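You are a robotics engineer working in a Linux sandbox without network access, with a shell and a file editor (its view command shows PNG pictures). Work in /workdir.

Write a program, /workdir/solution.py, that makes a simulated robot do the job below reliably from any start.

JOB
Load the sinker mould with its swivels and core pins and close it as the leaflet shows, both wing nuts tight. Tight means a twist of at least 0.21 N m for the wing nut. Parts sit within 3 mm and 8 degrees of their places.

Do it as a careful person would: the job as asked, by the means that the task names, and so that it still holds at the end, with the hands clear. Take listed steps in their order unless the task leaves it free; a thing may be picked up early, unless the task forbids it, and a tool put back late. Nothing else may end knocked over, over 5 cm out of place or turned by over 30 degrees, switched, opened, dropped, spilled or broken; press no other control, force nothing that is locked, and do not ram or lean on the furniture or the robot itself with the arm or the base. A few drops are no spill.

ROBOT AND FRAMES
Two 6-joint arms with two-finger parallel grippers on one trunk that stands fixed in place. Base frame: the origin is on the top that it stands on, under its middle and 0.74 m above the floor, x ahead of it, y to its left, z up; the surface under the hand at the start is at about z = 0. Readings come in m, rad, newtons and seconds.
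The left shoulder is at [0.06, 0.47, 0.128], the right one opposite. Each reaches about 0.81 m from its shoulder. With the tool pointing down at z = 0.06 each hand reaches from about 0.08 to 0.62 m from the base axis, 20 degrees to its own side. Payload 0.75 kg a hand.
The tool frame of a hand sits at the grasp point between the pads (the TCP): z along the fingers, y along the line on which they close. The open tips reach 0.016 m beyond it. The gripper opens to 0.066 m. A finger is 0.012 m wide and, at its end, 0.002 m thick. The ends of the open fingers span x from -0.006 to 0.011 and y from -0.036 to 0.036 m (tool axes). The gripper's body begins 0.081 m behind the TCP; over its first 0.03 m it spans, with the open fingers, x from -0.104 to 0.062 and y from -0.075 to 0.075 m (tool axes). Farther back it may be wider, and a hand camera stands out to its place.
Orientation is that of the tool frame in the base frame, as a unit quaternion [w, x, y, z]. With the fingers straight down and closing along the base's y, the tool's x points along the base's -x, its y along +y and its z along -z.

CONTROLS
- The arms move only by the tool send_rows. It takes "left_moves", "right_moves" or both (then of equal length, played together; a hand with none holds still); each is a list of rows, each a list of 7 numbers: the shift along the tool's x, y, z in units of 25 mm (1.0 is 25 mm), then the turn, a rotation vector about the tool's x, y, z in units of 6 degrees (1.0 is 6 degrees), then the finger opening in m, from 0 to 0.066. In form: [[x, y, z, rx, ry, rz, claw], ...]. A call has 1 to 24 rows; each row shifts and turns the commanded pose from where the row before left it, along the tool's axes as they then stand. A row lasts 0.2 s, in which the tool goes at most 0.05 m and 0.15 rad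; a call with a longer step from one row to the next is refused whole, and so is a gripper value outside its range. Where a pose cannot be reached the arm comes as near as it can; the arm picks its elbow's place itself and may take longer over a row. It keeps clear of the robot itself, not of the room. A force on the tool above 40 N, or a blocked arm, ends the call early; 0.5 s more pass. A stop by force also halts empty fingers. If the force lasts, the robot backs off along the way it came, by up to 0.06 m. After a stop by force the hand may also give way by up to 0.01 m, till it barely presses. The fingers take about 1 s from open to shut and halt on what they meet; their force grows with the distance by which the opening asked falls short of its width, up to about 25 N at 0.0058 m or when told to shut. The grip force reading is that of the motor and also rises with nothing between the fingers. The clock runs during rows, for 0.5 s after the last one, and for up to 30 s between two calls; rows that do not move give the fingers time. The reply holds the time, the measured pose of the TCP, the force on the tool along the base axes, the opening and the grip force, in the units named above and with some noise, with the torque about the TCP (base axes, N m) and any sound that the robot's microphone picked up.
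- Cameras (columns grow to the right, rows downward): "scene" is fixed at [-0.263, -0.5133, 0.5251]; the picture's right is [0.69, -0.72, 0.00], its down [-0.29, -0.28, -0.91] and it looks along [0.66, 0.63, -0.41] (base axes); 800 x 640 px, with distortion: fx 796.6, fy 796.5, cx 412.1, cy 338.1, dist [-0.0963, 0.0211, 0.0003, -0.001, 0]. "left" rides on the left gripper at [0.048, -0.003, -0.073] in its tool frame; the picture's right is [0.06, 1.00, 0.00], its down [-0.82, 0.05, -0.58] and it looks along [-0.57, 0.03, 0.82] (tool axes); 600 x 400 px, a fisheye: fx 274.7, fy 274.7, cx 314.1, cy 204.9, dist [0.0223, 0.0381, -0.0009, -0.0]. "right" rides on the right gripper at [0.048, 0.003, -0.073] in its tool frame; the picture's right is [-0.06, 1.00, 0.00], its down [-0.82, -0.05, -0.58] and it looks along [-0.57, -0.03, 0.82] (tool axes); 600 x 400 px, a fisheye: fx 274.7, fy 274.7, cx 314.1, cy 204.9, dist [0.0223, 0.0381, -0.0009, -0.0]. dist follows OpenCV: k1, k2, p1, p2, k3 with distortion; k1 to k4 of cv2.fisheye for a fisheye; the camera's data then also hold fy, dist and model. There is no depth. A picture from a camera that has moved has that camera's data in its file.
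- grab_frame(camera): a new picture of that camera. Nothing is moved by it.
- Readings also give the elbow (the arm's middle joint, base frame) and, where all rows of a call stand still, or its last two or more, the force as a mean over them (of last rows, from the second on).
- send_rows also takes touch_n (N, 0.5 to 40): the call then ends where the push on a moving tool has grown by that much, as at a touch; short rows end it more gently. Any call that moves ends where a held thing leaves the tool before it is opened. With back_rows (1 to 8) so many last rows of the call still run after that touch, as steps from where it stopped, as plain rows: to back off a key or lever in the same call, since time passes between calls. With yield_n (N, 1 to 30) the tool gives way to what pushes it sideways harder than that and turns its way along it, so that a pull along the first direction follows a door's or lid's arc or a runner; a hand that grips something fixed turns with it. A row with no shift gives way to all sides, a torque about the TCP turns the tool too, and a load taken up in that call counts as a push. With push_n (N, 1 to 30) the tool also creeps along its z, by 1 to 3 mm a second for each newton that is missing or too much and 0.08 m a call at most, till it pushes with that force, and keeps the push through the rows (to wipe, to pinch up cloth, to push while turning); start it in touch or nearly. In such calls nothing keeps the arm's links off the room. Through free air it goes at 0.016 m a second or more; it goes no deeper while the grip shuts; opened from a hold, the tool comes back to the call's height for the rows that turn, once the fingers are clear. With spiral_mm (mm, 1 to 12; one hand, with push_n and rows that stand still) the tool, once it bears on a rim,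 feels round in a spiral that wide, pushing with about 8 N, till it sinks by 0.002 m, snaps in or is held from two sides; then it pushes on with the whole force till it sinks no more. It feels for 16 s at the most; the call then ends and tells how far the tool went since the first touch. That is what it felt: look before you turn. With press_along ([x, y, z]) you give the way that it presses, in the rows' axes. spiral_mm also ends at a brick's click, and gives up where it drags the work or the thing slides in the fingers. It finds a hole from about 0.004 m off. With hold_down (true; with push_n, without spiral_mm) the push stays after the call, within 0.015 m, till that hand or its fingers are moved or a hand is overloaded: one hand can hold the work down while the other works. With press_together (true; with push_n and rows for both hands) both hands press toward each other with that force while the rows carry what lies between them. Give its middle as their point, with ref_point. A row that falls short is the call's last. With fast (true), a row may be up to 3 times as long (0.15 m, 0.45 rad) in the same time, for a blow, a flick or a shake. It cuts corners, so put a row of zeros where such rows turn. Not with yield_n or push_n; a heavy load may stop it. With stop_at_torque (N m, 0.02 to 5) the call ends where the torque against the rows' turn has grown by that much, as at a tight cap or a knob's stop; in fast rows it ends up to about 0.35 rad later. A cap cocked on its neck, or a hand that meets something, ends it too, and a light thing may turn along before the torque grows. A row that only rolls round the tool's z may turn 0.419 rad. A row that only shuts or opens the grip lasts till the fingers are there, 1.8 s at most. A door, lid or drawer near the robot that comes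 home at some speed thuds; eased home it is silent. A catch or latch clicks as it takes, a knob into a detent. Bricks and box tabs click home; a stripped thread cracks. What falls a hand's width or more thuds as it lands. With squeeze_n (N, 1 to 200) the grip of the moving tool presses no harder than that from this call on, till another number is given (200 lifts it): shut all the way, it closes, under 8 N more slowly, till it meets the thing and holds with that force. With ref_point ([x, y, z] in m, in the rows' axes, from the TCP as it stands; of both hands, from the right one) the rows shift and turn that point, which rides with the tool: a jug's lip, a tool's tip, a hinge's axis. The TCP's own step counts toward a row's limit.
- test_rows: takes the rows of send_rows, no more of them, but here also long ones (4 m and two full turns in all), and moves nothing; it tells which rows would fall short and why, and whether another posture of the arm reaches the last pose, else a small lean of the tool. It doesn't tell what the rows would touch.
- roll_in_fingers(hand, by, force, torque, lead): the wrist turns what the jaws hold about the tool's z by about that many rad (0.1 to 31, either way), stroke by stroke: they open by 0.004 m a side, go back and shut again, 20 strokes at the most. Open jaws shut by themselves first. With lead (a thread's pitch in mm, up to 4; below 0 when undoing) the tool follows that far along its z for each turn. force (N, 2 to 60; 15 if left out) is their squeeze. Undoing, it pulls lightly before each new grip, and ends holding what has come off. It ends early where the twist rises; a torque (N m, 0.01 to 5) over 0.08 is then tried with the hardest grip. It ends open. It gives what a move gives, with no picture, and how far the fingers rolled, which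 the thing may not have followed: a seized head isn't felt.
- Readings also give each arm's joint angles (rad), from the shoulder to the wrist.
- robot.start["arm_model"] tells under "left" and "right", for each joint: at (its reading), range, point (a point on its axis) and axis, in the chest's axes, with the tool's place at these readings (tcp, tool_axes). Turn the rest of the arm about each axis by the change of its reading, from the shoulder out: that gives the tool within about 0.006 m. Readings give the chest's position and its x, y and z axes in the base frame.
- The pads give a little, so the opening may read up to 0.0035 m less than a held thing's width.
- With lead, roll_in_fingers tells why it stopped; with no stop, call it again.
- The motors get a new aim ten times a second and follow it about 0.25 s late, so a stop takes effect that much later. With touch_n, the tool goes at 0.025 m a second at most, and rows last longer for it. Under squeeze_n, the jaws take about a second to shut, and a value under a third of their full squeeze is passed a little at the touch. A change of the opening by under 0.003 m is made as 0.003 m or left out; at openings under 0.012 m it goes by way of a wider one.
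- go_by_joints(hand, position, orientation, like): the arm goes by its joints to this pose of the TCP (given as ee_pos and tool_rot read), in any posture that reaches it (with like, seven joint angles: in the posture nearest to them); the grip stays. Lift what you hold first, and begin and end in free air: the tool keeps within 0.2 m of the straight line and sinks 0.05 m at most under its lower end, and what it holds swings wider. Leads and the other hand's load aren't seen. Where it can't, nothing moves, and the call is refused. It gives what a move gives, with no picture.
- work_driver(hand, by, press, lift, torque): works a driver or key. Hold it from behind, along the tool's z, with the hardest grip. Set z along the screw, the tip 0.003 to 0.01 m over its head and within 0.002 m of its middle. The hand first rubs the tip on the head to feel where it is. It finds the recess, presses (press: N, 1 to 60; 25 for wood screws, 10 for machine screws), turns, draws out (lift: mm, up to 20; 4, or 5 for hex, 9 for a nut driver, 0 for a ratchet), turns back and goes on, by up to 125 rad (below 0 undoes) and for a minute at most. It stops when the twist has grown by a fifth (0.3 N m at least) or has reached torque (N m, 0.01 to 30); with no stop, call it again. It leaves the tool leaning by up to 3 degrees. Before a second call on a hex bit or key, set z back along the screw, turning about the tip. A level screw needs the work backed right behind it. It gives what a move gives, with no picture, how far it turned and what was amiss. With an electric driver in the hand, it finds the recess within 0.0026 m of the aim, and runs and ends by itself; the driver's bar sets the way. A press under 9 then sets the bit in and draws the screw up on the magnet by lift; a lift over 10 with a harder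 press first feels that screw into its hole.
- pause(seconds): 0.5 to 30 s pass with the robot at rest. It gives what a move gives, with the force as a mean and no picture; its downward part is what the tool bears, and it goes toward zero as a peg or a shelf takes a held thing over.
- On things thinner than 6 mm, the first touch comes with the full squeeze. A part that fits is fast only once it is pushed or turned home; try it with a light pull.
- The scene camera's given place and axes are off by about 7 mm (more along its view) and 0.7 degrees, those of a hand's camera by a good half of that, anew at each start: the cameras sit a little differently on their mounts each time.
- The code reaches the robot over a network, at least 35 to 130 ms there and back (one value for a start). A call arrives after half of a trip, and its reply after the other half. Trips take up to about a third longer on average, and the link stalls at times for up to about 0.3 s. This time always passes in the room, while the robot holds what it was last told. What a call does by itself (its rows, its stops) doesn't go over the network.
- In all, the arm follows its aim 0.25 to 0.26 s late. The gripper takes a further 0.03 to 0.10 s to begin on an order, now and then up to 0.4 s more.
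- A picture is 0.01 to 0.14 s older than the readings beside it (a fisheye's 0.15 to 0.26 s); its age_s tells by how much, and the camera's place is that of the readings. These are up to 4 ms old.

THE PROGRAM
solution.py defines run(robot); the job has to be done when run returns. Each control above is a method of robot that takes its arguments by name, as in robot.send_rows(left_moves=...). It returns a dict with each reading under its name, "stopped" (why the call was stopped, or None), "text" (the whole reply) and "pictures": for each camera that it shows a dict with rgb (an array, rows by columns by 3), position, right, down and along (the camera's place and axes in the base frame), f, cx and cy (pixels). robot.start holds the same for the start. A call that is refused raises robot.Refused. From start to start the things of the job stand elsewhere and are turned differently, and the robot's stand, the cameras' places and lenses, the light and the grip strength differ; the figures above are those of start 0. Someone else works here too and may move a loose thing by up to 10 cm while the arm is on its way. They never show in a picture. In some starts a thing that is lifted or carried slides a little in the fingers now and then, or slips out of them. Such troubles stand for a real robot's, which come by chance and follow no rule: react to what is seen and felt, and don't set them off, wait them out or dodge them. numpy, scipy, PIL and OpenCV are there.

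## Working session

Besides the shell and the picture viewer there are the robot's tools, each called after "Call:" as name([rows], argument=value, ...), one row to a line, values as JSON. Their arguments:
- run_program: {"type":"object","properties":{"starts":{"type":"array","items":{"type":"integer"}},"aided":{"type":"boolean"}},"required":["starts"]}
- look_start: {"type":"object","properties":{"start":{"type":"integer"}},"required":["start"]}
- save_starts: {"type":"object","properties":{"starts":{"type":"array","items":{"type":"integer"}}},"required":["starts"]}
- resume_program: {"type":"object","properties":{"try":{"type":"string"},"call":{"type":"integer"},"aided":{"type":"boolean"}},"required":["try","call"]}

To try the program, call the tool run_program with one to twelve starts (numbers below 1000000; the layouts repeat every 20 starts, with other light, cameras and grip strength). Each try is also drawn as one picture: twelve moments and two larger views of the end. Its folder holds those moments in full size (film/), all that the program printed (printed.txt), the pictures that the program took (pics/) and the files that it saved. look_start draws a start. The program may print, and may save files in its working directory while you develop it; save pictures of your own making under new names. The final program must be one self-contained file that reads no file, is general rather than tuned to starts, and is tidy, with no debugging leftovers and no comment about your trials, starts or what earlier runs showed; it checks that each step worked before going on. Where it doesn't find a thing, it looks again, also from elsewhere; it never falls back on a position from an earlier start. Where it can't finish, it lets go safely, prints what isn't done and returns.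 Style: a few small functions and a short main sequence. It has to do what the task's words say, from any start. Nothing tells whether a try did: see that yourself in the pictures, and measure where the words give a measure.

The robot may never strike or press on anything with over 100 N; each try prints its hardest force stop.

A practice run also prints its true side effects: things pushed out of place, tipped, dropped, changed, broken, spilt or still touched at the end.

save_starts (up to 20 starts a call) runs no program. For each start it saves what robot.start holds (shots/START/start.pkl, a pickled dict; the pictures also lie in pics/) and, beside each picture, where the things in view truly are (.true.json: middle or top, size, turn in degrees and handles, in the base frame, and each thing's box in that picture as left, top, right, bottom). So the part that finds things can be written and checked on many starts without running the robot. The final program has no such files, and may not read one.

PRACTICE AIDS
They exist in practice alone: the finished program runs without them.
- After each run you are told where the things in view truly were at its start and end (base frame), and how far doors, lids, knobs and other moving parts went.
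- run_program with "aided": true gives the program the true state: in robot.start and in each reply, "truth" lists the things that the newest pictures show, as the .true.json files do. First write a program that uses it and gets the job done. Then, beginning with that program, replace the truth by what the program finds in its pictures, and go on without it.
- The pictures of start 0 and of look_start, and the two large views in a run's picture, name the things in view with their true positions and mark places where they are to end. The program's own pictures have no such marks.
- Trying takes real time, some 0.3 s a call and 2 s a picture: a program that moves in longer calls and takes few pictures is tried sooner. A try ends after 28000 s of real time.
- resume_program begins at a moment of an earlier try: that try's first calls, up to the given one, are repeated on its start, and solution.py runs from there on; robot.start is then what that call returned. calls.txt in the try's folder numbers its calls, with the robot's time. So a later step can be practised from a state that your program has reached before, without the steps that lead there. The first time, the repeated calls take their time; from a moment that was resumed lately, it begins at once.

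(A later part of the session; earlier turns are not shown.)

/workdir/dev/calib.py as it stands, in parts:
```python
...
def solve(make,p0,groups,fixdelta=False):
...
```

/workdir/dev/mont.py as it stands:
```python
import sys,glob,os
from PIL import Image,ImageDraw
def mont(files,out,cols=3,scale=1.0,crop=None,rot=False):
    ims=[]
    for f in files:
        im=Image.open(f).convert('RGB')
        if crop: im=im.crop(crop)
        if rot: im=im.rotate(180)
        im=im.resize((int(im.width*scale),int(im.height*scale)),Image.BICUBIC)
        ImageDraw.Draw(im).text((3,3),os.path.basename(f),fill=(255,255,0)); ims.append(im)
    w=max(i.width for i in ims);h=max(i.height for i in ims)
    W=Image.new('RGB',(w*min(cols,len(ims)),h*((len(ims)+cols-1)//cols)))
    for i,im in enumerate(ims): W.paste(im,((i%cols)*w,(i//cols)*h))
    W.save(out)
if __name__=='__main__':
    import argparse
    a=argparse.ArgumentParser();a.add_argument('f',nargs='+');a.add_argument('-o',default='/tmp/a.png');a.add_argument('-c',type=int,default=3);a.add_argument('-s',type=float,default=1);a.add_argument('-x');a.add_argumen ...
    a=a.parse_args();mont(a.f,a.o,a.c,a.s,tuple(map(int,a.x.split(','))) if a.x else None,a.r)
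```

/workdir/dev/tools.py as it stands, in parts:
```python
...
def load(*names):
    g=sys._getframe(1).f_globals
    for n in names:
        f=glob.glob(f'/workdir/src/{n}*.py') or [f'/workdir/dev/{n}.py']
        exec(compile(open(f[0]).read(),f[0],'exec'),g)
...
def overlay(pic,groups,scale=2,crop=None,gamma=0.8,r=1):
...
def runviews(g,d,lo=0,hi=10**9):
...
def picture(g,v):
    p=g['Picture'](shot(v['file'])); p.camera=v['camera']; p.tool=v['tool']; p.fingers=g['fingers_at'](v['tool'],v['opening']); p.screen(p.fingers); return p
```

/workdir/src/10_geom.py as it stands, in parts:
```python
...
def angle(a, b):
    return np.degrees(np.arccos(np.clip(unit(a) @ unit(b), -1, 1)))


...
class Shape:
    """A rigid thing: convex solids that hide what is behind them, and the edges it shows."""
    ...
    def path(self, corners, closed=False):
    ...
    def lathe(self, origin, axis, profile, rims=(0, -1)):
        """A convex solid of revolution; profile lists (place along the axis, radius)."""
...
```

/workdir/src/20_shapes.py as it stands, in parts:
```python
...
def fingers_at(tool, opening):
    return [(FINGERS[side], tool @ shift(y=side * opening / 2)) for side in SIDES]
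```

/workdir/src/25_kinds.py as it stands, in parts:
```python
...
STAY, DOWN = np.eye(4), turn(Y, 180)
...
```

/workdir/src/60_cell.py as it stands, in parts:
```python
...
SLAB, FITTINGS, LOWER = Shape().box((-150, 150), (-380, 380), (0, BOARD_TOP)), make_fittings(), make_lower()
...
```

```bash
cd /workdir && sed -n 1,53p dev/calib.py; cat > /tmp/v.py <<'E'
import sys; sys.path.insert(0,'/workdir/dev')
from tools import *
load('10','20','25','30','35','40','45','50','55','60','65')
ims=[]
for d,ns in (('024_start22',(309,318,344)),('024_start40',(259,276,292))):
    V={v['n']:v for v in runviews(globals(),'/workdir/runs/'+d)}
    for n in ns:
        n=min(V,key=lambda k:abs(k-n)); p=picture(globals(),V[n])
        ims.append(overlay(p,[],5,(285,100,360,240),gamma=0.6))
cv2.imwrite('/tmp/a.png',np.hstack(ims[:4]))
E
python3 /tmp/v.py
```

```text
import sys; sys.path.insert(0,'/workdir/dev')
from tools import *
load('10','20','25','30','35','40','45','50','55','60','65','70')
def pin(p): return Shape(X).lathe((0,0,0),X,[(-p[0],p[1]),(p[0],p[1])]).lathe((0,0,0),X,[(p[0],p[2]),(p[3],p[2])],rims=(-1,))
def dowel(p): return Shape(Z).lathe((0,0,0),Z,[(-p[0],p[2]),(-p[3],p[1]),(p[3],p[1]),(p[0],p[2])],rims=(1,2))
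def swivel(p):
    s=Shape().lathe((0,0,0),X,[(-p[0],p[1]),(-p[2],p[3]),(p[2],p[3]),(p[0],p[1])],rims=())
    for side in SIDES: s.ring((p[4]*side,0,0),p[5]).ring((p[4]*side,0,0),p[6])
    return s
K={'pin':(pin,[10.9,5.9,1.9,65],[5,6,7]),'dowel':(dowel,[13.3,4,3.3,12.5],[0,1]),'swivel':(swivel,[8.1,2,4.5,4.7,15,5.3,3.7],[2,3,4])}
def vis(pic,shape,T,others):
    eye=pic.camera[:3,3]; p,t=shape.edges(apply(inv(T),eye)); P=apply(T,p); t=t@T[:3,:3].T
    keep=np.flatnonzero((sample(pic.frame,pic.project(P))>0)&(np.abs((unit(P-eye)*t).sum(1))<0.97))
    for s,U,gr in [(s,U,0.3) for s,U in others+pic.fingers]+[(shape,T,-0.15)]:
        keep=keep[~s.hides(apply(inv(U),eye),apply(inv(U),P[keep]),gr)]
    return keep,P[keep],t[keep]
def solve(make,p0,groups,fixdelta=False):
    p=np.array(p0,float); m=len(p); delta=0
    for it,reach in enumerate((3,2,1.5,1.5,1.5)):
        s=make(p); ds=[make(p+1e-3*e) for e in np.eye(m)]
        Hs=np.diag([1/.5**2]*m+[1e6 if fixdelta else 1.]); gs=np.r_[(p0-p)/.25,0]; keepg=[]
        for G in groups:
            T=G['T']; H=np.zeros((7+m,7+m)); g=np.zeros(7+m); H[:6,:6]=np.diag(1/np.r_[2,2,2,.1,.1,.1]**2)
            for pic,others in G['views']:
                keep,P,t=vis(pic,s,T,others)
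                if len(P)<10: continue
                C=inv(pic.camera); px,nr=image_edges(pic,apply(C,P),t@C[:3,:3].T); off,st=edge_offsets(pic,px,nr,reach)
                gx,gy=(sample(a,px+off[:,None]*nr)[:,0] for a in pic.gradient(0.7)); sg=-np.tanh((gx*nr[:,0]+gy*nr[:,1])/sample(pic.light,px)/0.05)
                off=off-delta*sg; w=st*np.clip(1-(off/1.2/reach)**2,0,1)**2
                cols=[((pic.project(apply(T@twist(1e-3*e)@inv(T),P))-px)*nr).sum(1)/1e-3 for e in np.eye(6)]
                for d in ds:
                    q=d.edges(apply(inv(T),pic.camera[:3,3]))[0]
                    cols.append(((pic.project(apply(T,q[keep]))-px)*nr).sum(1)/1e-3 if len(q)==len(s.edges(apply(inv(T),pic.camera[:3,3]))[0]) else 0*off)
                J=np.stack(cols+[sg],1); H+=(J.T*w)@J; g+=(J.T*w)@off
            A=np.linalg.inv(H[:6,:6]); Hs+=H[6:,6:]-H[6:,:6]@A@H[:6,6:]; gs+=g[6:]-H[6:,:6]@A@g[:6]; keepg.append((A,H,g))
        d=np.linalg.solve(Hs,gs); p+=d[:m]; delta+=d[m]
        for G,(A,H,g) in zip(groups,keepg): G['T']=G['T']@twist(A@(g[:6]-H[:6,6:]@d))
    return p,delta
if __name__=='__main__':
  for name in sys.argv[1:]:
    make,p0,idx=K[name]; parts=make_parts()
    for d in sorted(glob.glob('/workdir/runs/020_*')):
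        V=runviews(globals(),d); groups=[]; cache={}
        for i in idx:
            vs=[]
            for v in V:
                if v['part']==i or v['poses'][i] is None: break
                if np.linalg.norm(v['camera'][:3,3]-v['poses'][i][:3,3])<175: vs.append(v)
            if len(vs)<2: continue
            views=[(cache.setdefault(v['n'],picture(globals(),v)),[(BOARD,STAY)]+([(parts[v['part']].kind.shape,v['tool']@v['held'])] if v['part'] is not None else [])) for v in vs[-6:]]
            groups.append(dict(T=vs[-1]['poses'][i],views=views))
        p,delta=solve(make,np.array(p0),groups)
        print(name,d[-8:],p,'delta %.2f'%delta,*[np.r_[G['T'][[0,2],3],90-angle(G['T'][:3,0],Z)].round(1) for G in groups])
```

View /tmp/a.png

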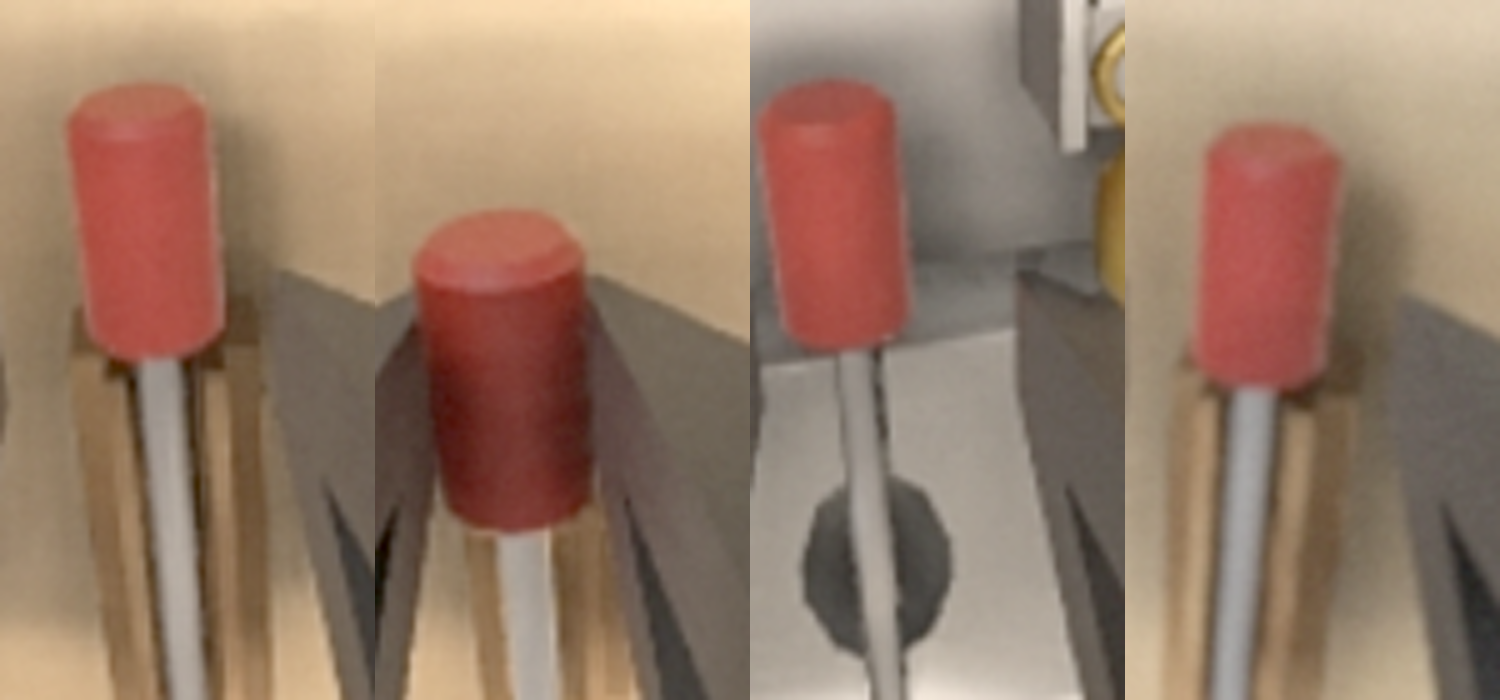

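```bash
cd /workdir && cat > dev/calib3.py <<'E'
from calib import *
def pin(p): return Shape(X).lathe((0,0,0),X,[(-p[0],p[4]),(-p[5],p[1]),(p[0],p[1])],rims=(0,1,2)).lathe((0,0,0),X,[(p[0],p[2]),(p[3],p[2])],rims=(-1,))
make,p0,idx=pin,[11,5.9,1.9,65,4.8,9.8],[5,6,7]
for mode in ('held','rest'):
    groups=[]
    for d in sorted(glob.glob('/workdir/runs/024_*')):
        V=runviews(globals(),d)
        for i in idx:
            k=[j for j,v in enumerate(V) if v['part']==i]
            if not k: continue
            if mode=='held':
                vs=[V[j] for j in k[:3]]; views=[]
                for v in vs:
                    p=picture(globals(),v); p.camera=v['mount']; p.fingers=fingers_at(STAY,v['opening']); views.append((p,[]))
                groups.append(dict(T=vs[2]['held'],T0=vs[0]['held'],views=views))
            else:
                vs=V[k[0]-2:k[0]]
                groups.append(dict(T=V[k[0]]['poses'][i],T0=V[k[0]]['poses'][i],views=[(picture(globals(),v),[(FITTINGS,STAY)]) for v in vs]))
    p,delta=solve(make,np.array(p0),groups,True)
    print(mode,p)
    for G in groups:
        T,T0=G['T'],G['T0']; print('   ',T[:3,3],T[:3,3]-T0[:3,3],'pitch %.1f %.1f'%(90-angle(T[:3,0],Z),90-angle(T0[:3,0],Z)))
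E
cd dev && python3 calib3.py
```

```text
held [10.71  5.88  2.03 65.27  4.95  9.78]
    [ 3.19 -0.12 10.27] [-1.26 -0.13  0.34] pitch 2.5 -0.3
    [ 4.69 -0.1   9.42] [-0.53 -0.09  0.3 ] pitch 3.6 0.1
    [-0.36 -0.2  11.51] [-2.46 -0.19  1.89] pitch -1.9 0.4
    [ 5.27 -0.14 10.52] [-0.29 -0.14  0.21] pitch 4.3 0.3
    [ 4.2  -0.11 10.78] [-0.4  -0.1   0.64] pitch 3.9 -0.5
    [ 4.24 -0.1  12.16] [-0.8 -0.1  2. ] pitch 2.9 -0.0
    [-1.41 -0.22 11.45] [-2.15 -0.22  1.15] pitch -2.6 -0.4
    [ 3.38  0.13 13.04] [-1.73  0.13  2.76] pitch 2.8 0.4
    [ 3.91  0.12 11.27] [-1.67  0.12  0.52] pitch 2.7 0.3
    [ 2.27 -0.19 12.26] [-1.52 -0.2   1.97] pitch 14.7 15.0
rest [10.63  5.81  1.56 64.07  4.69  9.6 ]
    [ -98.3  -164.71   30.84] [ 0.07 -0.04  0.29] pitch 1.4 0.6
    [ -98.3  -209.8    30.99] [-0.12 -0.06  0.57] pitch 1.2 0.8
    [ -98.34 -254.68   31.11] [-0.68  0.04  0.49] pitch -1.2 -0.6
    [ -98.21 -164.65   30.64] [-0.18 -0.03  0.52] pitch 1.6 1.3
    [ -98.38 -164.76   31.36] [-0.2  -0.07  0.74] pitch 1.3 1.8
    [ -98.61 -210.41   31.24] [-0.04  0.04  0.46] pitch 1.2 1.2
    [ -98.2  -255.59   31.76] [-0.67  0.12  0.46] pitch -7.1 -1.2
    [ -98.66 -165.78   30.91] [0.29 0.02 0.21] pitch 1.4 0.6
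    [ -98.35 -210.94   30.66] [ 0.38 -0.08 -0.21] pitch 1.3 0.7
    [ -98.48 -254.76   30.93] [ 0.26 -0.04  0.33] pitch 1.1 0.4
```

```bash
cd /workdir && ls start0/pics shots/1 shots/1/pics; python3 -c "
import json
d=json.load(open('shots/1/pics/000_left.true.json'))
print(type(d)); 
for t in (d if isinstance(d,list) else d.get('things',d))[:40]:
    if 'pin' in str(t) or 'swivel' in str(t) or 'place' in str(t): print(str(t)[:420])
" | head -8
```

```text
shots/1:
pics
start.pkl

shots/1/pics:
000_left.json
000_left.png
000_left.true.json
000_right.json
000_right.png
000_right.true.json
000_scene.json
000_scene.png
000_scene.true.json

start0/pics:
000_left.json
000_left.png
000_right.json
000_right.png
000_scene.json
000_scene.png
<class 'dict'>
{'name': 'barrel swivel', 'centre': [0.275, 0.265, 0.03], 'size': [0.011, 0.041, 0.009], 'yaw': -90.0, 'tilt': 0, 'foot_top_z': [0.025, 0.035], 'box': [449, 29, 476, 73]}
{'name': 'barrel swivel', 'centre': [0.275, 0.22, 0.03], 'size': [0.011, 0.041, 0.009], 'yaw': -90.0, 'tilt': 0, 'foot_top_z': [0.025, 0.035], 'box': [411, 21, 436, 65]}
{'name': 'barrel swivel', 'centre': [0.275, 0.175, 0.03], 'size': [0.011, 0.041, 0.009], 'yaw': -90.0, 'tilt': 0, 'foot_top_z': [0.025, 0.035], 'box': [369, 14, 391, 58]}
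{'name': 'core pin', 'centre': [0.289, -0.155, 0.031], 'size': [0.012, 0.012, 0.076], 'yaw': -90.0, 'tilt': 90, 'foot_top_z': [0.024, 0.038], 'box': [41, 21, 94, 108]}
{'name': 'core pin', 'centre': [0.289, -0.2, 0.031], 'size': [0.012, 0.012, 0.076], 'yaw': -90.0, 'tilt': 90, 'foot_top_z': [0.024, 0.038], 'box': [15, 28, 67, 114]}
{'name': 'core pin', 'centre': [0.289, -0.245, 0.031], 'size': [0.012, 0.012, 0.076], 'yaw': -90.0, 'tilt': 90, 'foot_top_z': [0.024, 0.038], 'box': [-9, 34, 43, 119]}
```

View /workdir/start0/pics/000_right.png

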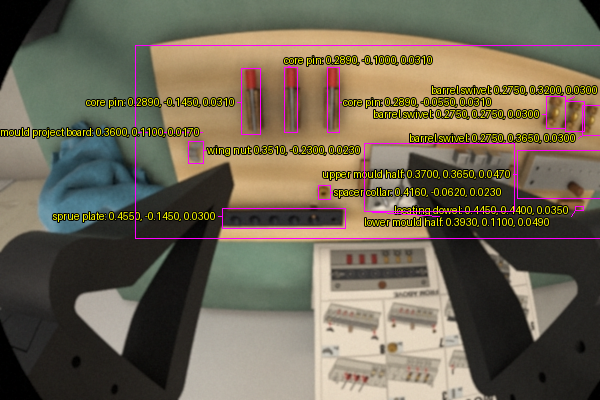

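```bash
cd /workdir && awk '$1>=157 && $1<=211' runs/024_start27/log.txt | cut -c1-130 | grep -vE "glide" | head -40; cd runs/024_start27; python3 ../../dev/mont.py -x 400,100,900,520 -c 3 -s 1 o0170.jpg o0172.jpg $(ls o0*.jpg | awk -F'[o.]' '$2>172' | head -2) o0209.jpg o0211.jpg
```

```text
 157 look left 0.90 tip [67.3 98.3 75.6] corr [-0.12  0.05  0.04] open 6.6
 157   scan [-0.00 -0.00 3.00 | 0.0 16.4 -0.0]
 157   refit 0.56 d [0.01 -0.02 -0.00 | -0.1 0.0 0.1] at [ 3.56  0.07 18.34] tilt 177.9 -1.3
 161     sink z 39.5 miss [-0.68 -0.18  0.39] rot [ 0.3  0.1 -0.2] push 2.8 True
 165     sink z 32.0 miss [ 0.27  0.02 -1.22] rot [ 0.1 -0.   0. ] push 2.5 True
 167     sink z 25.4 miss [0.83 0.1  0.47] rot [-0.  -0.3  0.3] push 3.2 True
 167   PECK dowel entry 13.6 left 1.5
 168     grip (15.1,) -> 14.7 force 0.1
 170 look left 0.89 tip [67.6 98.5 75.4] corr [-0.14 -0.08  0.05] open 14.7
 172 look left 0.87 tip [ 83.2 139.2 105.5] corr [-0.04 -0.27  0.09] open 14.7
 172   scan [0.00 0.00 -2.00 | 0.0 0.0 0.0]
 172   refit 0.44 d [-0.73 0.26 0.35 | 0.9 0.3 -0.0] at [66.27 98.26 40.05] tilt 0.9 -0.3
 172 NOTSEATED dowel [-0.73  0.26  2.35] 0.9 deg
 172 === plan dowel left w 8 tilt 1 q [-0.8  0.7 -0.4  0.   1.4 -0.8]
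 174 look left 0.87 tip [ 81.7 139.8 105.3] corr [-0.58 -0.4  -0.01] open 17.8
 174   scan [-2.00 4.00 0.00 | 0.0 0.0 0.0]
 174   refit 0.34 d [-0.02 -0.06 0.01 | -0.1 0.1 0.0] at [ 64.26 102.2   40.06] tilt 0.9 -0.4
 177 look left 0.88 tip [ 65.2 103.   70.6] corr [1.22 0.23 0.58] open 17.8
 177   scan [1.00 -4.00 0.00 | 0.0 0.0 0.0]
 177   refit 0.51 d [0.55 0.41 0.10 | 1.3 -0.1 -0.0] at [65.8  98.61 40.16] tilt 2.1 -0.3
 182     sink z 52.2 miss [-0.43  0.25 -1.18] rot [-0.4 -0.5  0. ] push 1.8 True
 185     sink z 48.5 miss [ 0.23 -0.59 -0.09] rot [-0.5 -0.7  0. ] push 1.9 True
 186     grip (0,) -> 6.6 force 33.9
 188 look left 0.90 tip [64.8 97.8 76.1] corr [-0.32  0.41 -0.67] open 6.6
 188   scan [-0.00 -0.00 9.00 | -0.0 4.1 -0.0]
 188   refit 0.51 d [-0.49 -0.03 -0.02 | 1.2 -2.3 -0.6] at [ 2.17 -0.11 17.39] tilt 178.1 -1.8
 188   = dest [67.  98.  37.7] True part tilt 0 tilt 2 q [-0.8  0.7 -0.5 -0.   1.4 -0.8]
 190 look left 0.80 tip [63.4 98.7 83.6] corr [-0.05 -0.01 -1.5 ] open 6.6
 190   scan [-0.00 -0.00 9.00 | 0.0 -8.2 0.0]
 190   refit 0.59 d [-0.01 -0.04 -0.00 | 0.2 -0.2 -0.1] at [ 2.14 -0.18 17.38] tilt 177.8 -2.0
 192 look left 0.90 tip [65.6 97.1 75.4] corr [-0.21 -0.    1.38] open 6.6
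 192   scan [-0.00 -0.00 1.00 | -0.0 16.5 -0.0]
 192   refit 0.54 d [-0.02 -0.00 -0.01 | -0.1 0.1 0.1] at [ 2.13 -0.16 17.37] tilt 178.0 -1.8
 197     sink z 39.5 miss [-0.24  0.27 -0.11] rot [-0.2 -0.2 -0. ] push 4.3 True
 201     sink z 32.0 miss [-0.72 -0.44  0.2 ] rot [-0.3  0.1 -0. ] push 3.2 True
 206     sink z 25.4 miss [-0.06 -0.74  0.99] rot [-0.5 -0.2 -0.1] push 10.9 False
 206   PECK dowel entry 13.6 left 2.0
 207     grip (15.1,) -> 14.7 force 0.1
 209 look left 0.88 tip [66.9 99.7 75.3] corr [0.1  0.24 0.08] open 14.7
 211 look left 0.85 tip [ 81.6 136.  105.9] corr [ 0.03 -0.48  0.38] open 14.7
```

View /tmp/a.png

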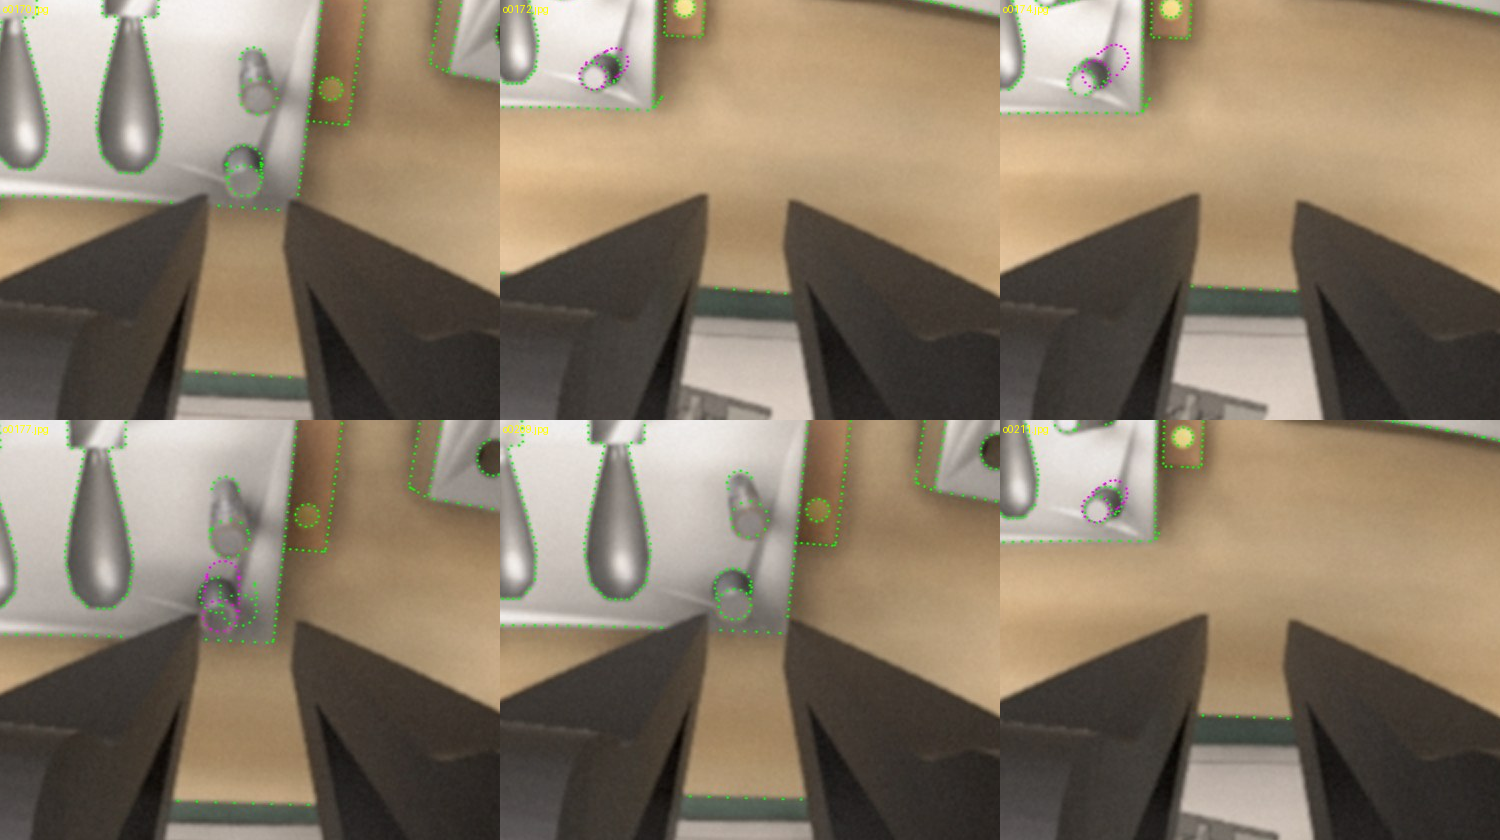

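```bash
cd /workdir && awk '($1>=494 && $1<=505) || ($1>=532 && $1<=554)' runs/024_start22/log.txt | cut -c1-130 | grep -vE "glide|scan" | head -42; awk '($1>=644 && $1<=720)' runs/024_start22/log.txt | cut -c1-130 | grep -E "plan|dest|refit|SLID|TROU"
```

```text
 497     sink z 20.0 miss [-0.56 -0.56 -0.38] rot [-0.2  0.1  0.1] push 0.7 True
 498     sink z 18.8 miss [-0.94 -1.04 -0.91] rot [-0.4  0.2  0.1] push 0.6 True
 498   PECK sprue plate entry 0 left -0.6
 499     grip (34.4,) -> 34.6 force 0.0
 501 look right 0.64 tip [-115.9   -5.1   91.2] corr [ 0.03  0.23 -0.5 ] open 34.6
 503 look right 0.66 tip [-152.5   -4.   127.1] corr [ 0.13  0.13 -0.27] open 34.6
 503   refit 0.20 d [-0.05 0.38 -0.00 | -0.2 0.2 0.3] at [-119.2   -16.28   57.37] tilt 20.2 -1.5
 503 TROUBLE the sprue plate is not where it was
 504     grip (42.6,) -> 42.6 force 0.1
 532 look left 0.65 tip [-115.2    4.2   47.9] corr [ 0.06  0.04 -0.29] open 25.6
 532   refit 0.77 d [0.11 -0.05 0.21 | 1.0 -0.2 -0.9] at [-13.43  -0.29  23.52] tilt 160.1 1.4
 532   = dest [42.  0. 52.] True part tilt 0 tilt 20 q [-0.8  0.6 -0.3 -0.3  1.   0.8]
 534 look left 0.78 tip [ 38.7  21.1 111.9] corr [ 0.26 -0.21  0.79] open 25.6
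 534   refit 0.75 d [-0.02 0.04 0.28 | 0.2 -0.0 -0.2] at [-13.59  -0.28  23.74] tilt 160.1 1.7
 536 look left 0.76 tip [40.9 20.8 96.3] corr [0.14 0.   0.14] open 25.6
 536   refit 0.75 d [-0.02 0.03 0.19 | 0.1 -0.0 -0.1] at [-13.7   -0.27  23.89] tilt 160.1 1.8
 541     sink z 81.8 miss [ 0.2  -0.42  0.12] rot [-0.  -0.4 -0. ] push 1.6 True
 545     sink z 74.3 miss [-0.13  0.11  0.03] rot [-0.3 -0.5  0. ] push 2.1 True
 549     sink z 53.3 miss [ 0.11 -0.07  5.52] rot [-0.5 -0.9  0.1] push 10.3 False
 549   PECK sprue plate entry 28.0 left 6.5
 550     grip (34.1,) -> 33.6 force 0.1
 552 look left 0.66 tip [42.3 21.  90.4] corr [ 0.02  0.26 -0.52] open 33.6
 554 look left 0.68 tip [  1.   23.1 123.4] corr [ 0.31 -0.4  -0.31] open 33.6
 554   refit 0.75 d [0.28 0.39 1.03 | -0.1 0.1 -0.0] at [42.28  0.39 58.03] tilt 0.2 -0.1
 554 NOTSEATED sprue plate [0.28 0.39 6.03] 0.2 deg
 554 === plan sprue plate left w 26 tilt 20 q [-0.8  0.6 -0.3 -0.3  1.1 -2.3]
 644   refit 0.68 d [0.37 0.54 -0.55 | -1.8 -2.0 -0.0] at [41.37 98.54 64.95] tilt 2.7 -2.0
 644 === plan collar left w 16 tilt 31 q [-0.7  0.9 -0.7 -0.5  1.1 -2.3]
 646   refit 0.77 d [0.51 -0.12 -0.05 | 0.5 0.4 0.0] at [142.78  10.92  22.17] tilt 2.8 1.8
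 649   refit 0.68 d [-0.31 0.11 0.17 | 0.7 0.2 0.0] at [142.47  11.03  22.34] tilt 3.2 1.6
 658   refit 0.79 d [-0.01 -0.32 -0.02 | -3.5 -0.8 -0.4] at [ 4.67 -0.18 14.06] tilt 146.6 1.2
 658   = dest [-77.49  53.96  26.5 ] False part tilt 33 tilt 0 q [-1.1  0.5 -0.1 -0.   1.2 -0. ]
 661   refit 0.68 d [0.04 -0.11 -0.00 | -0.3 -0.9 -0.2] at [ 4.66 -0.28 14.1 ] tilt 145.8 1.6
 663   refit 0.74 d [0.04 -0.07 0.00 | -0.4 -0.7 -0.1] at [ 4.65 -0.34 14.14] tilt 145.1 2.1
 673   refit 0.48 d [0.15 -0.67 -0.65 | 0.2 -1.2 0.8] at [-76.34  50.29  25.84] tilt 33.5 -2.4
 673 === plan collar left w 16 tilt 24 q [-1.   0.3  0.3 -0.2  0.6  0.4]
 675   refit 0.41 d [-0.26 0.23 -0.20 | -0.1 -0.6 0.3] at [-78.61  53.52  25.64] tilt 33.8 33.7
 678   refit 0.42 d [0.57 0.33 -0.52 | 0.3 -1.9 1.3] at [-78.04  54.85  25.12] tilt 34.2 33.8
 688   refit 0.44 d [0.06 -0.06 0.01 | -0.1 -2.4 0.0] at [ 3.39 -0.07 10.64] tilt 167.6 -12.4
 688   = dest [-76.75  52.9   24.51] False part tilt 12 tilt 0 q [-1.1  0.5 -0.1 -0.   1.1 -0. ]
 690 SLID? 1
 692 SLID? 2
 692   refit 0.59 d [-0.54 -0.14 2.73 | 0.2 -10.8 -0.0] at [ 2.84 -0.21 13.37] tilt 156.8 -23.2
 694   refit 0.52 d [-0.01 -0.06 -0.00 | 1.1 -1.6 -0.1] at [ 2.76 -0.33 13.34] tilt 155.1 -24.8
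 712   refit 0.65 d [0.35 0.22 -0.38 | 0.6 0.8 -0.1] at [-77.4   54.12  24.13] tilt 11.5 11.4
 712 === plan collar right w 16 tilt 11 q [ 1.2  0.8 -0.5 -0.   1.1 -0.4]
 715   refit 0.54 d [-0.05 0.40 -0.02 | 1.2 0.4 0.0] at [-77.45  53.52  24.11] tilt 10.2 9.1
 718   refit 0.28 d [-0.19 0.63 0.20 | 1.4 0.2 0.1] at [-77.64  53.15  24.32] tilt 8.9 7.6
 718 TROUBLE the collar is not where it was
```

```bash
cd /workdir/runs/024_start22; python3 ../../dev/mont.py -c 3 -s 0.44 $(ls o0*.jpg | awk -F'[o.]' '($2>=501 && $2<=503)||($2>=690 && $2<=692)||($2>=714 && $2<=718)')
```

```text
(no output)
```

View /tmp/a.png

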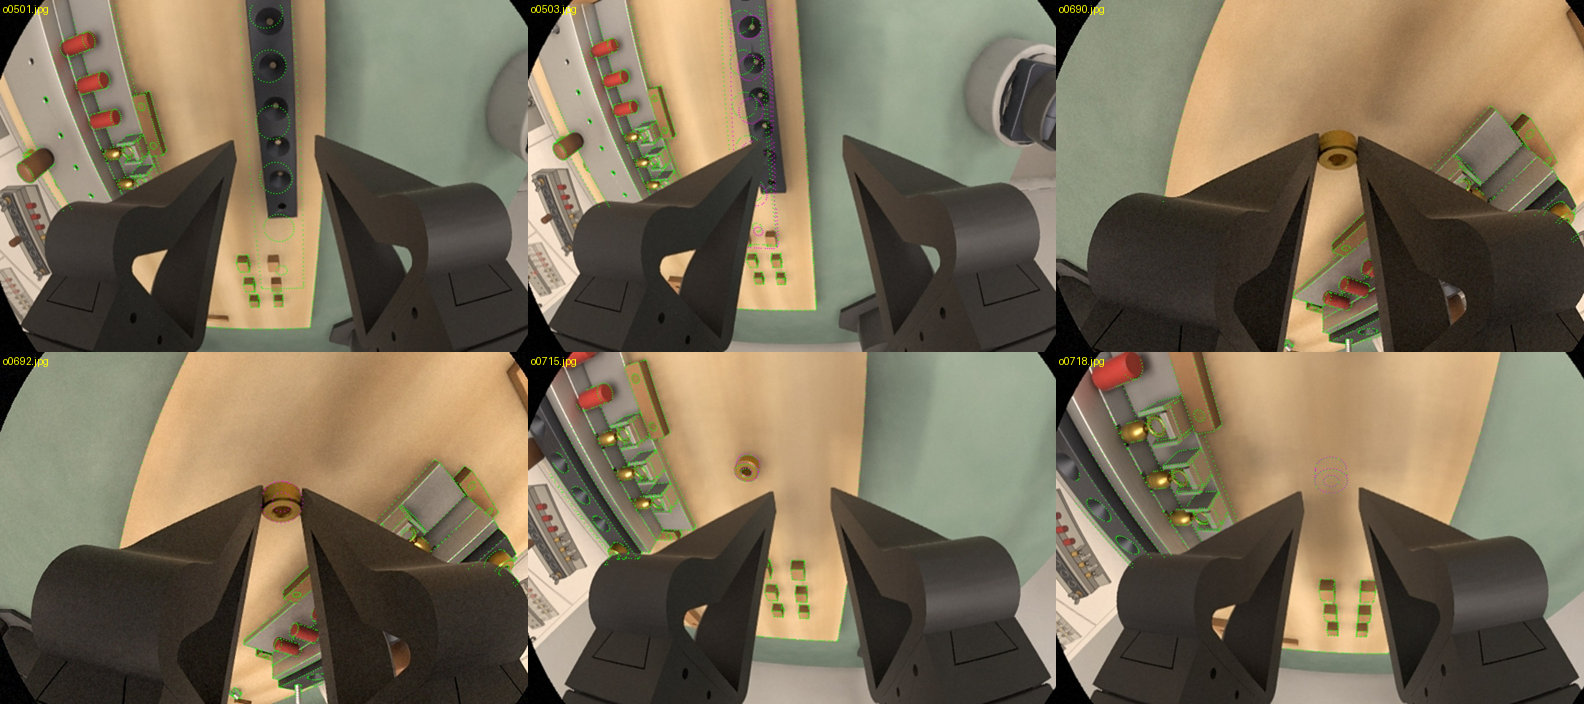

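```bash
cd /workdir/runs/024_start22; awk '($1>=504 && $1<=517)||($1>=554 && $1<=599)' log.txt | grep -E "recog|refit|sink|grip" | cut -c1-120 | head -30; python3 ../../dev/mont.py -c 2 -s 0.66 o0554.jpg o0599.jpg film/$(ls film | sed -n 10p) film/$(ls film | sed -n 11p)
```

```text
 504     grip (42.6,) -> 42.6 force 0.1
 509   refit 0.22 d [0.28 -0.65 -0.34 | 0.7 -2.3 -1.0] at [-122.92  -16.93   57.03] tilt 20.7 0.9
 513  recog sprue plate [-116.   -4.   23.] 2 12 0.84 [-115.4  -17.1   17.9] tilt 1
 517  recog sprue plate [-116.   -4.   23.] 2 12 0.87 [-115.8  -17.    18.5] tilt 0
 554   refit 0.75 d [0.28 0.39 1.03 | -0.1 0.1 -0.0] at [42.28  0.39 58.03] tilt 0.2 -0.1
 557   refit 0.92 d [-0.03 -0.08 -0.13 | 0.1 -1.0 0.1] at [42.25  0.31 57.9 ] tilt 0.8 0.8
 560   refit 0.92 d [0.10 0.04 0.42 | -0.2 0.1 0.0] at [42.35  0.35 58.31] tilt 0.8 0.8
 564     sink z 68.5 miss [-0.71  0.43  0.08] rot [ 0.1 -0.1 -0. ] push 2.9 True
 566     sink z 64.8 miss [ 0.38  0.88 -0.35] rot [0.2 0.  0.2] push 3.2 True
 567     grip (0,) -> 25.6 force 23.7
 569   refit 0.94 d [0.18 -0.03 -0.08 | -0.3 -2.5 -0.2] at [20.85 -0.02 24.28] tilt 157.7 0.2
 571   refit 0.75 d [-0.00 0.00 0.03 | -0.2 -0.1 -0.2] at [20.81 -0.07 24.34] tilt 157.6 0.3
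 573   refit 0.81 d [0.10 -0.01 -0.04 | 0.9 -1.2 -0.2] at [20.62 -0.22 24.73] tilt 156.3 -0.6
 574     sink z 81.8 miss [-1.    0.49 -0.98] rot [0.6 0.1 0.1] push -2.0 True
 582     sink z 81.8 miss [-0.06 -0.22 -1.66] rot [-0.1 -0.4 -0. ] push 2.2 True
 586     sink z 74.3 miss [-0.02  0.34 -0.66] rot [-0.1 -0.4  0.1] push 2.5 True
 594     sink z 53.3 miss [ 0.61 -0.98  0.28] rot [-0.8 -0.6  0. ] push 9.5 True
 595     grip (34.1,) -> 33.6 force 0.6
 599   refit 0.97 d [0.24 -0.39 -0.49 | -0.3 -1.2 -0.2] at [42.24 -0.39 52.51] tilt 1.2 1.2
```

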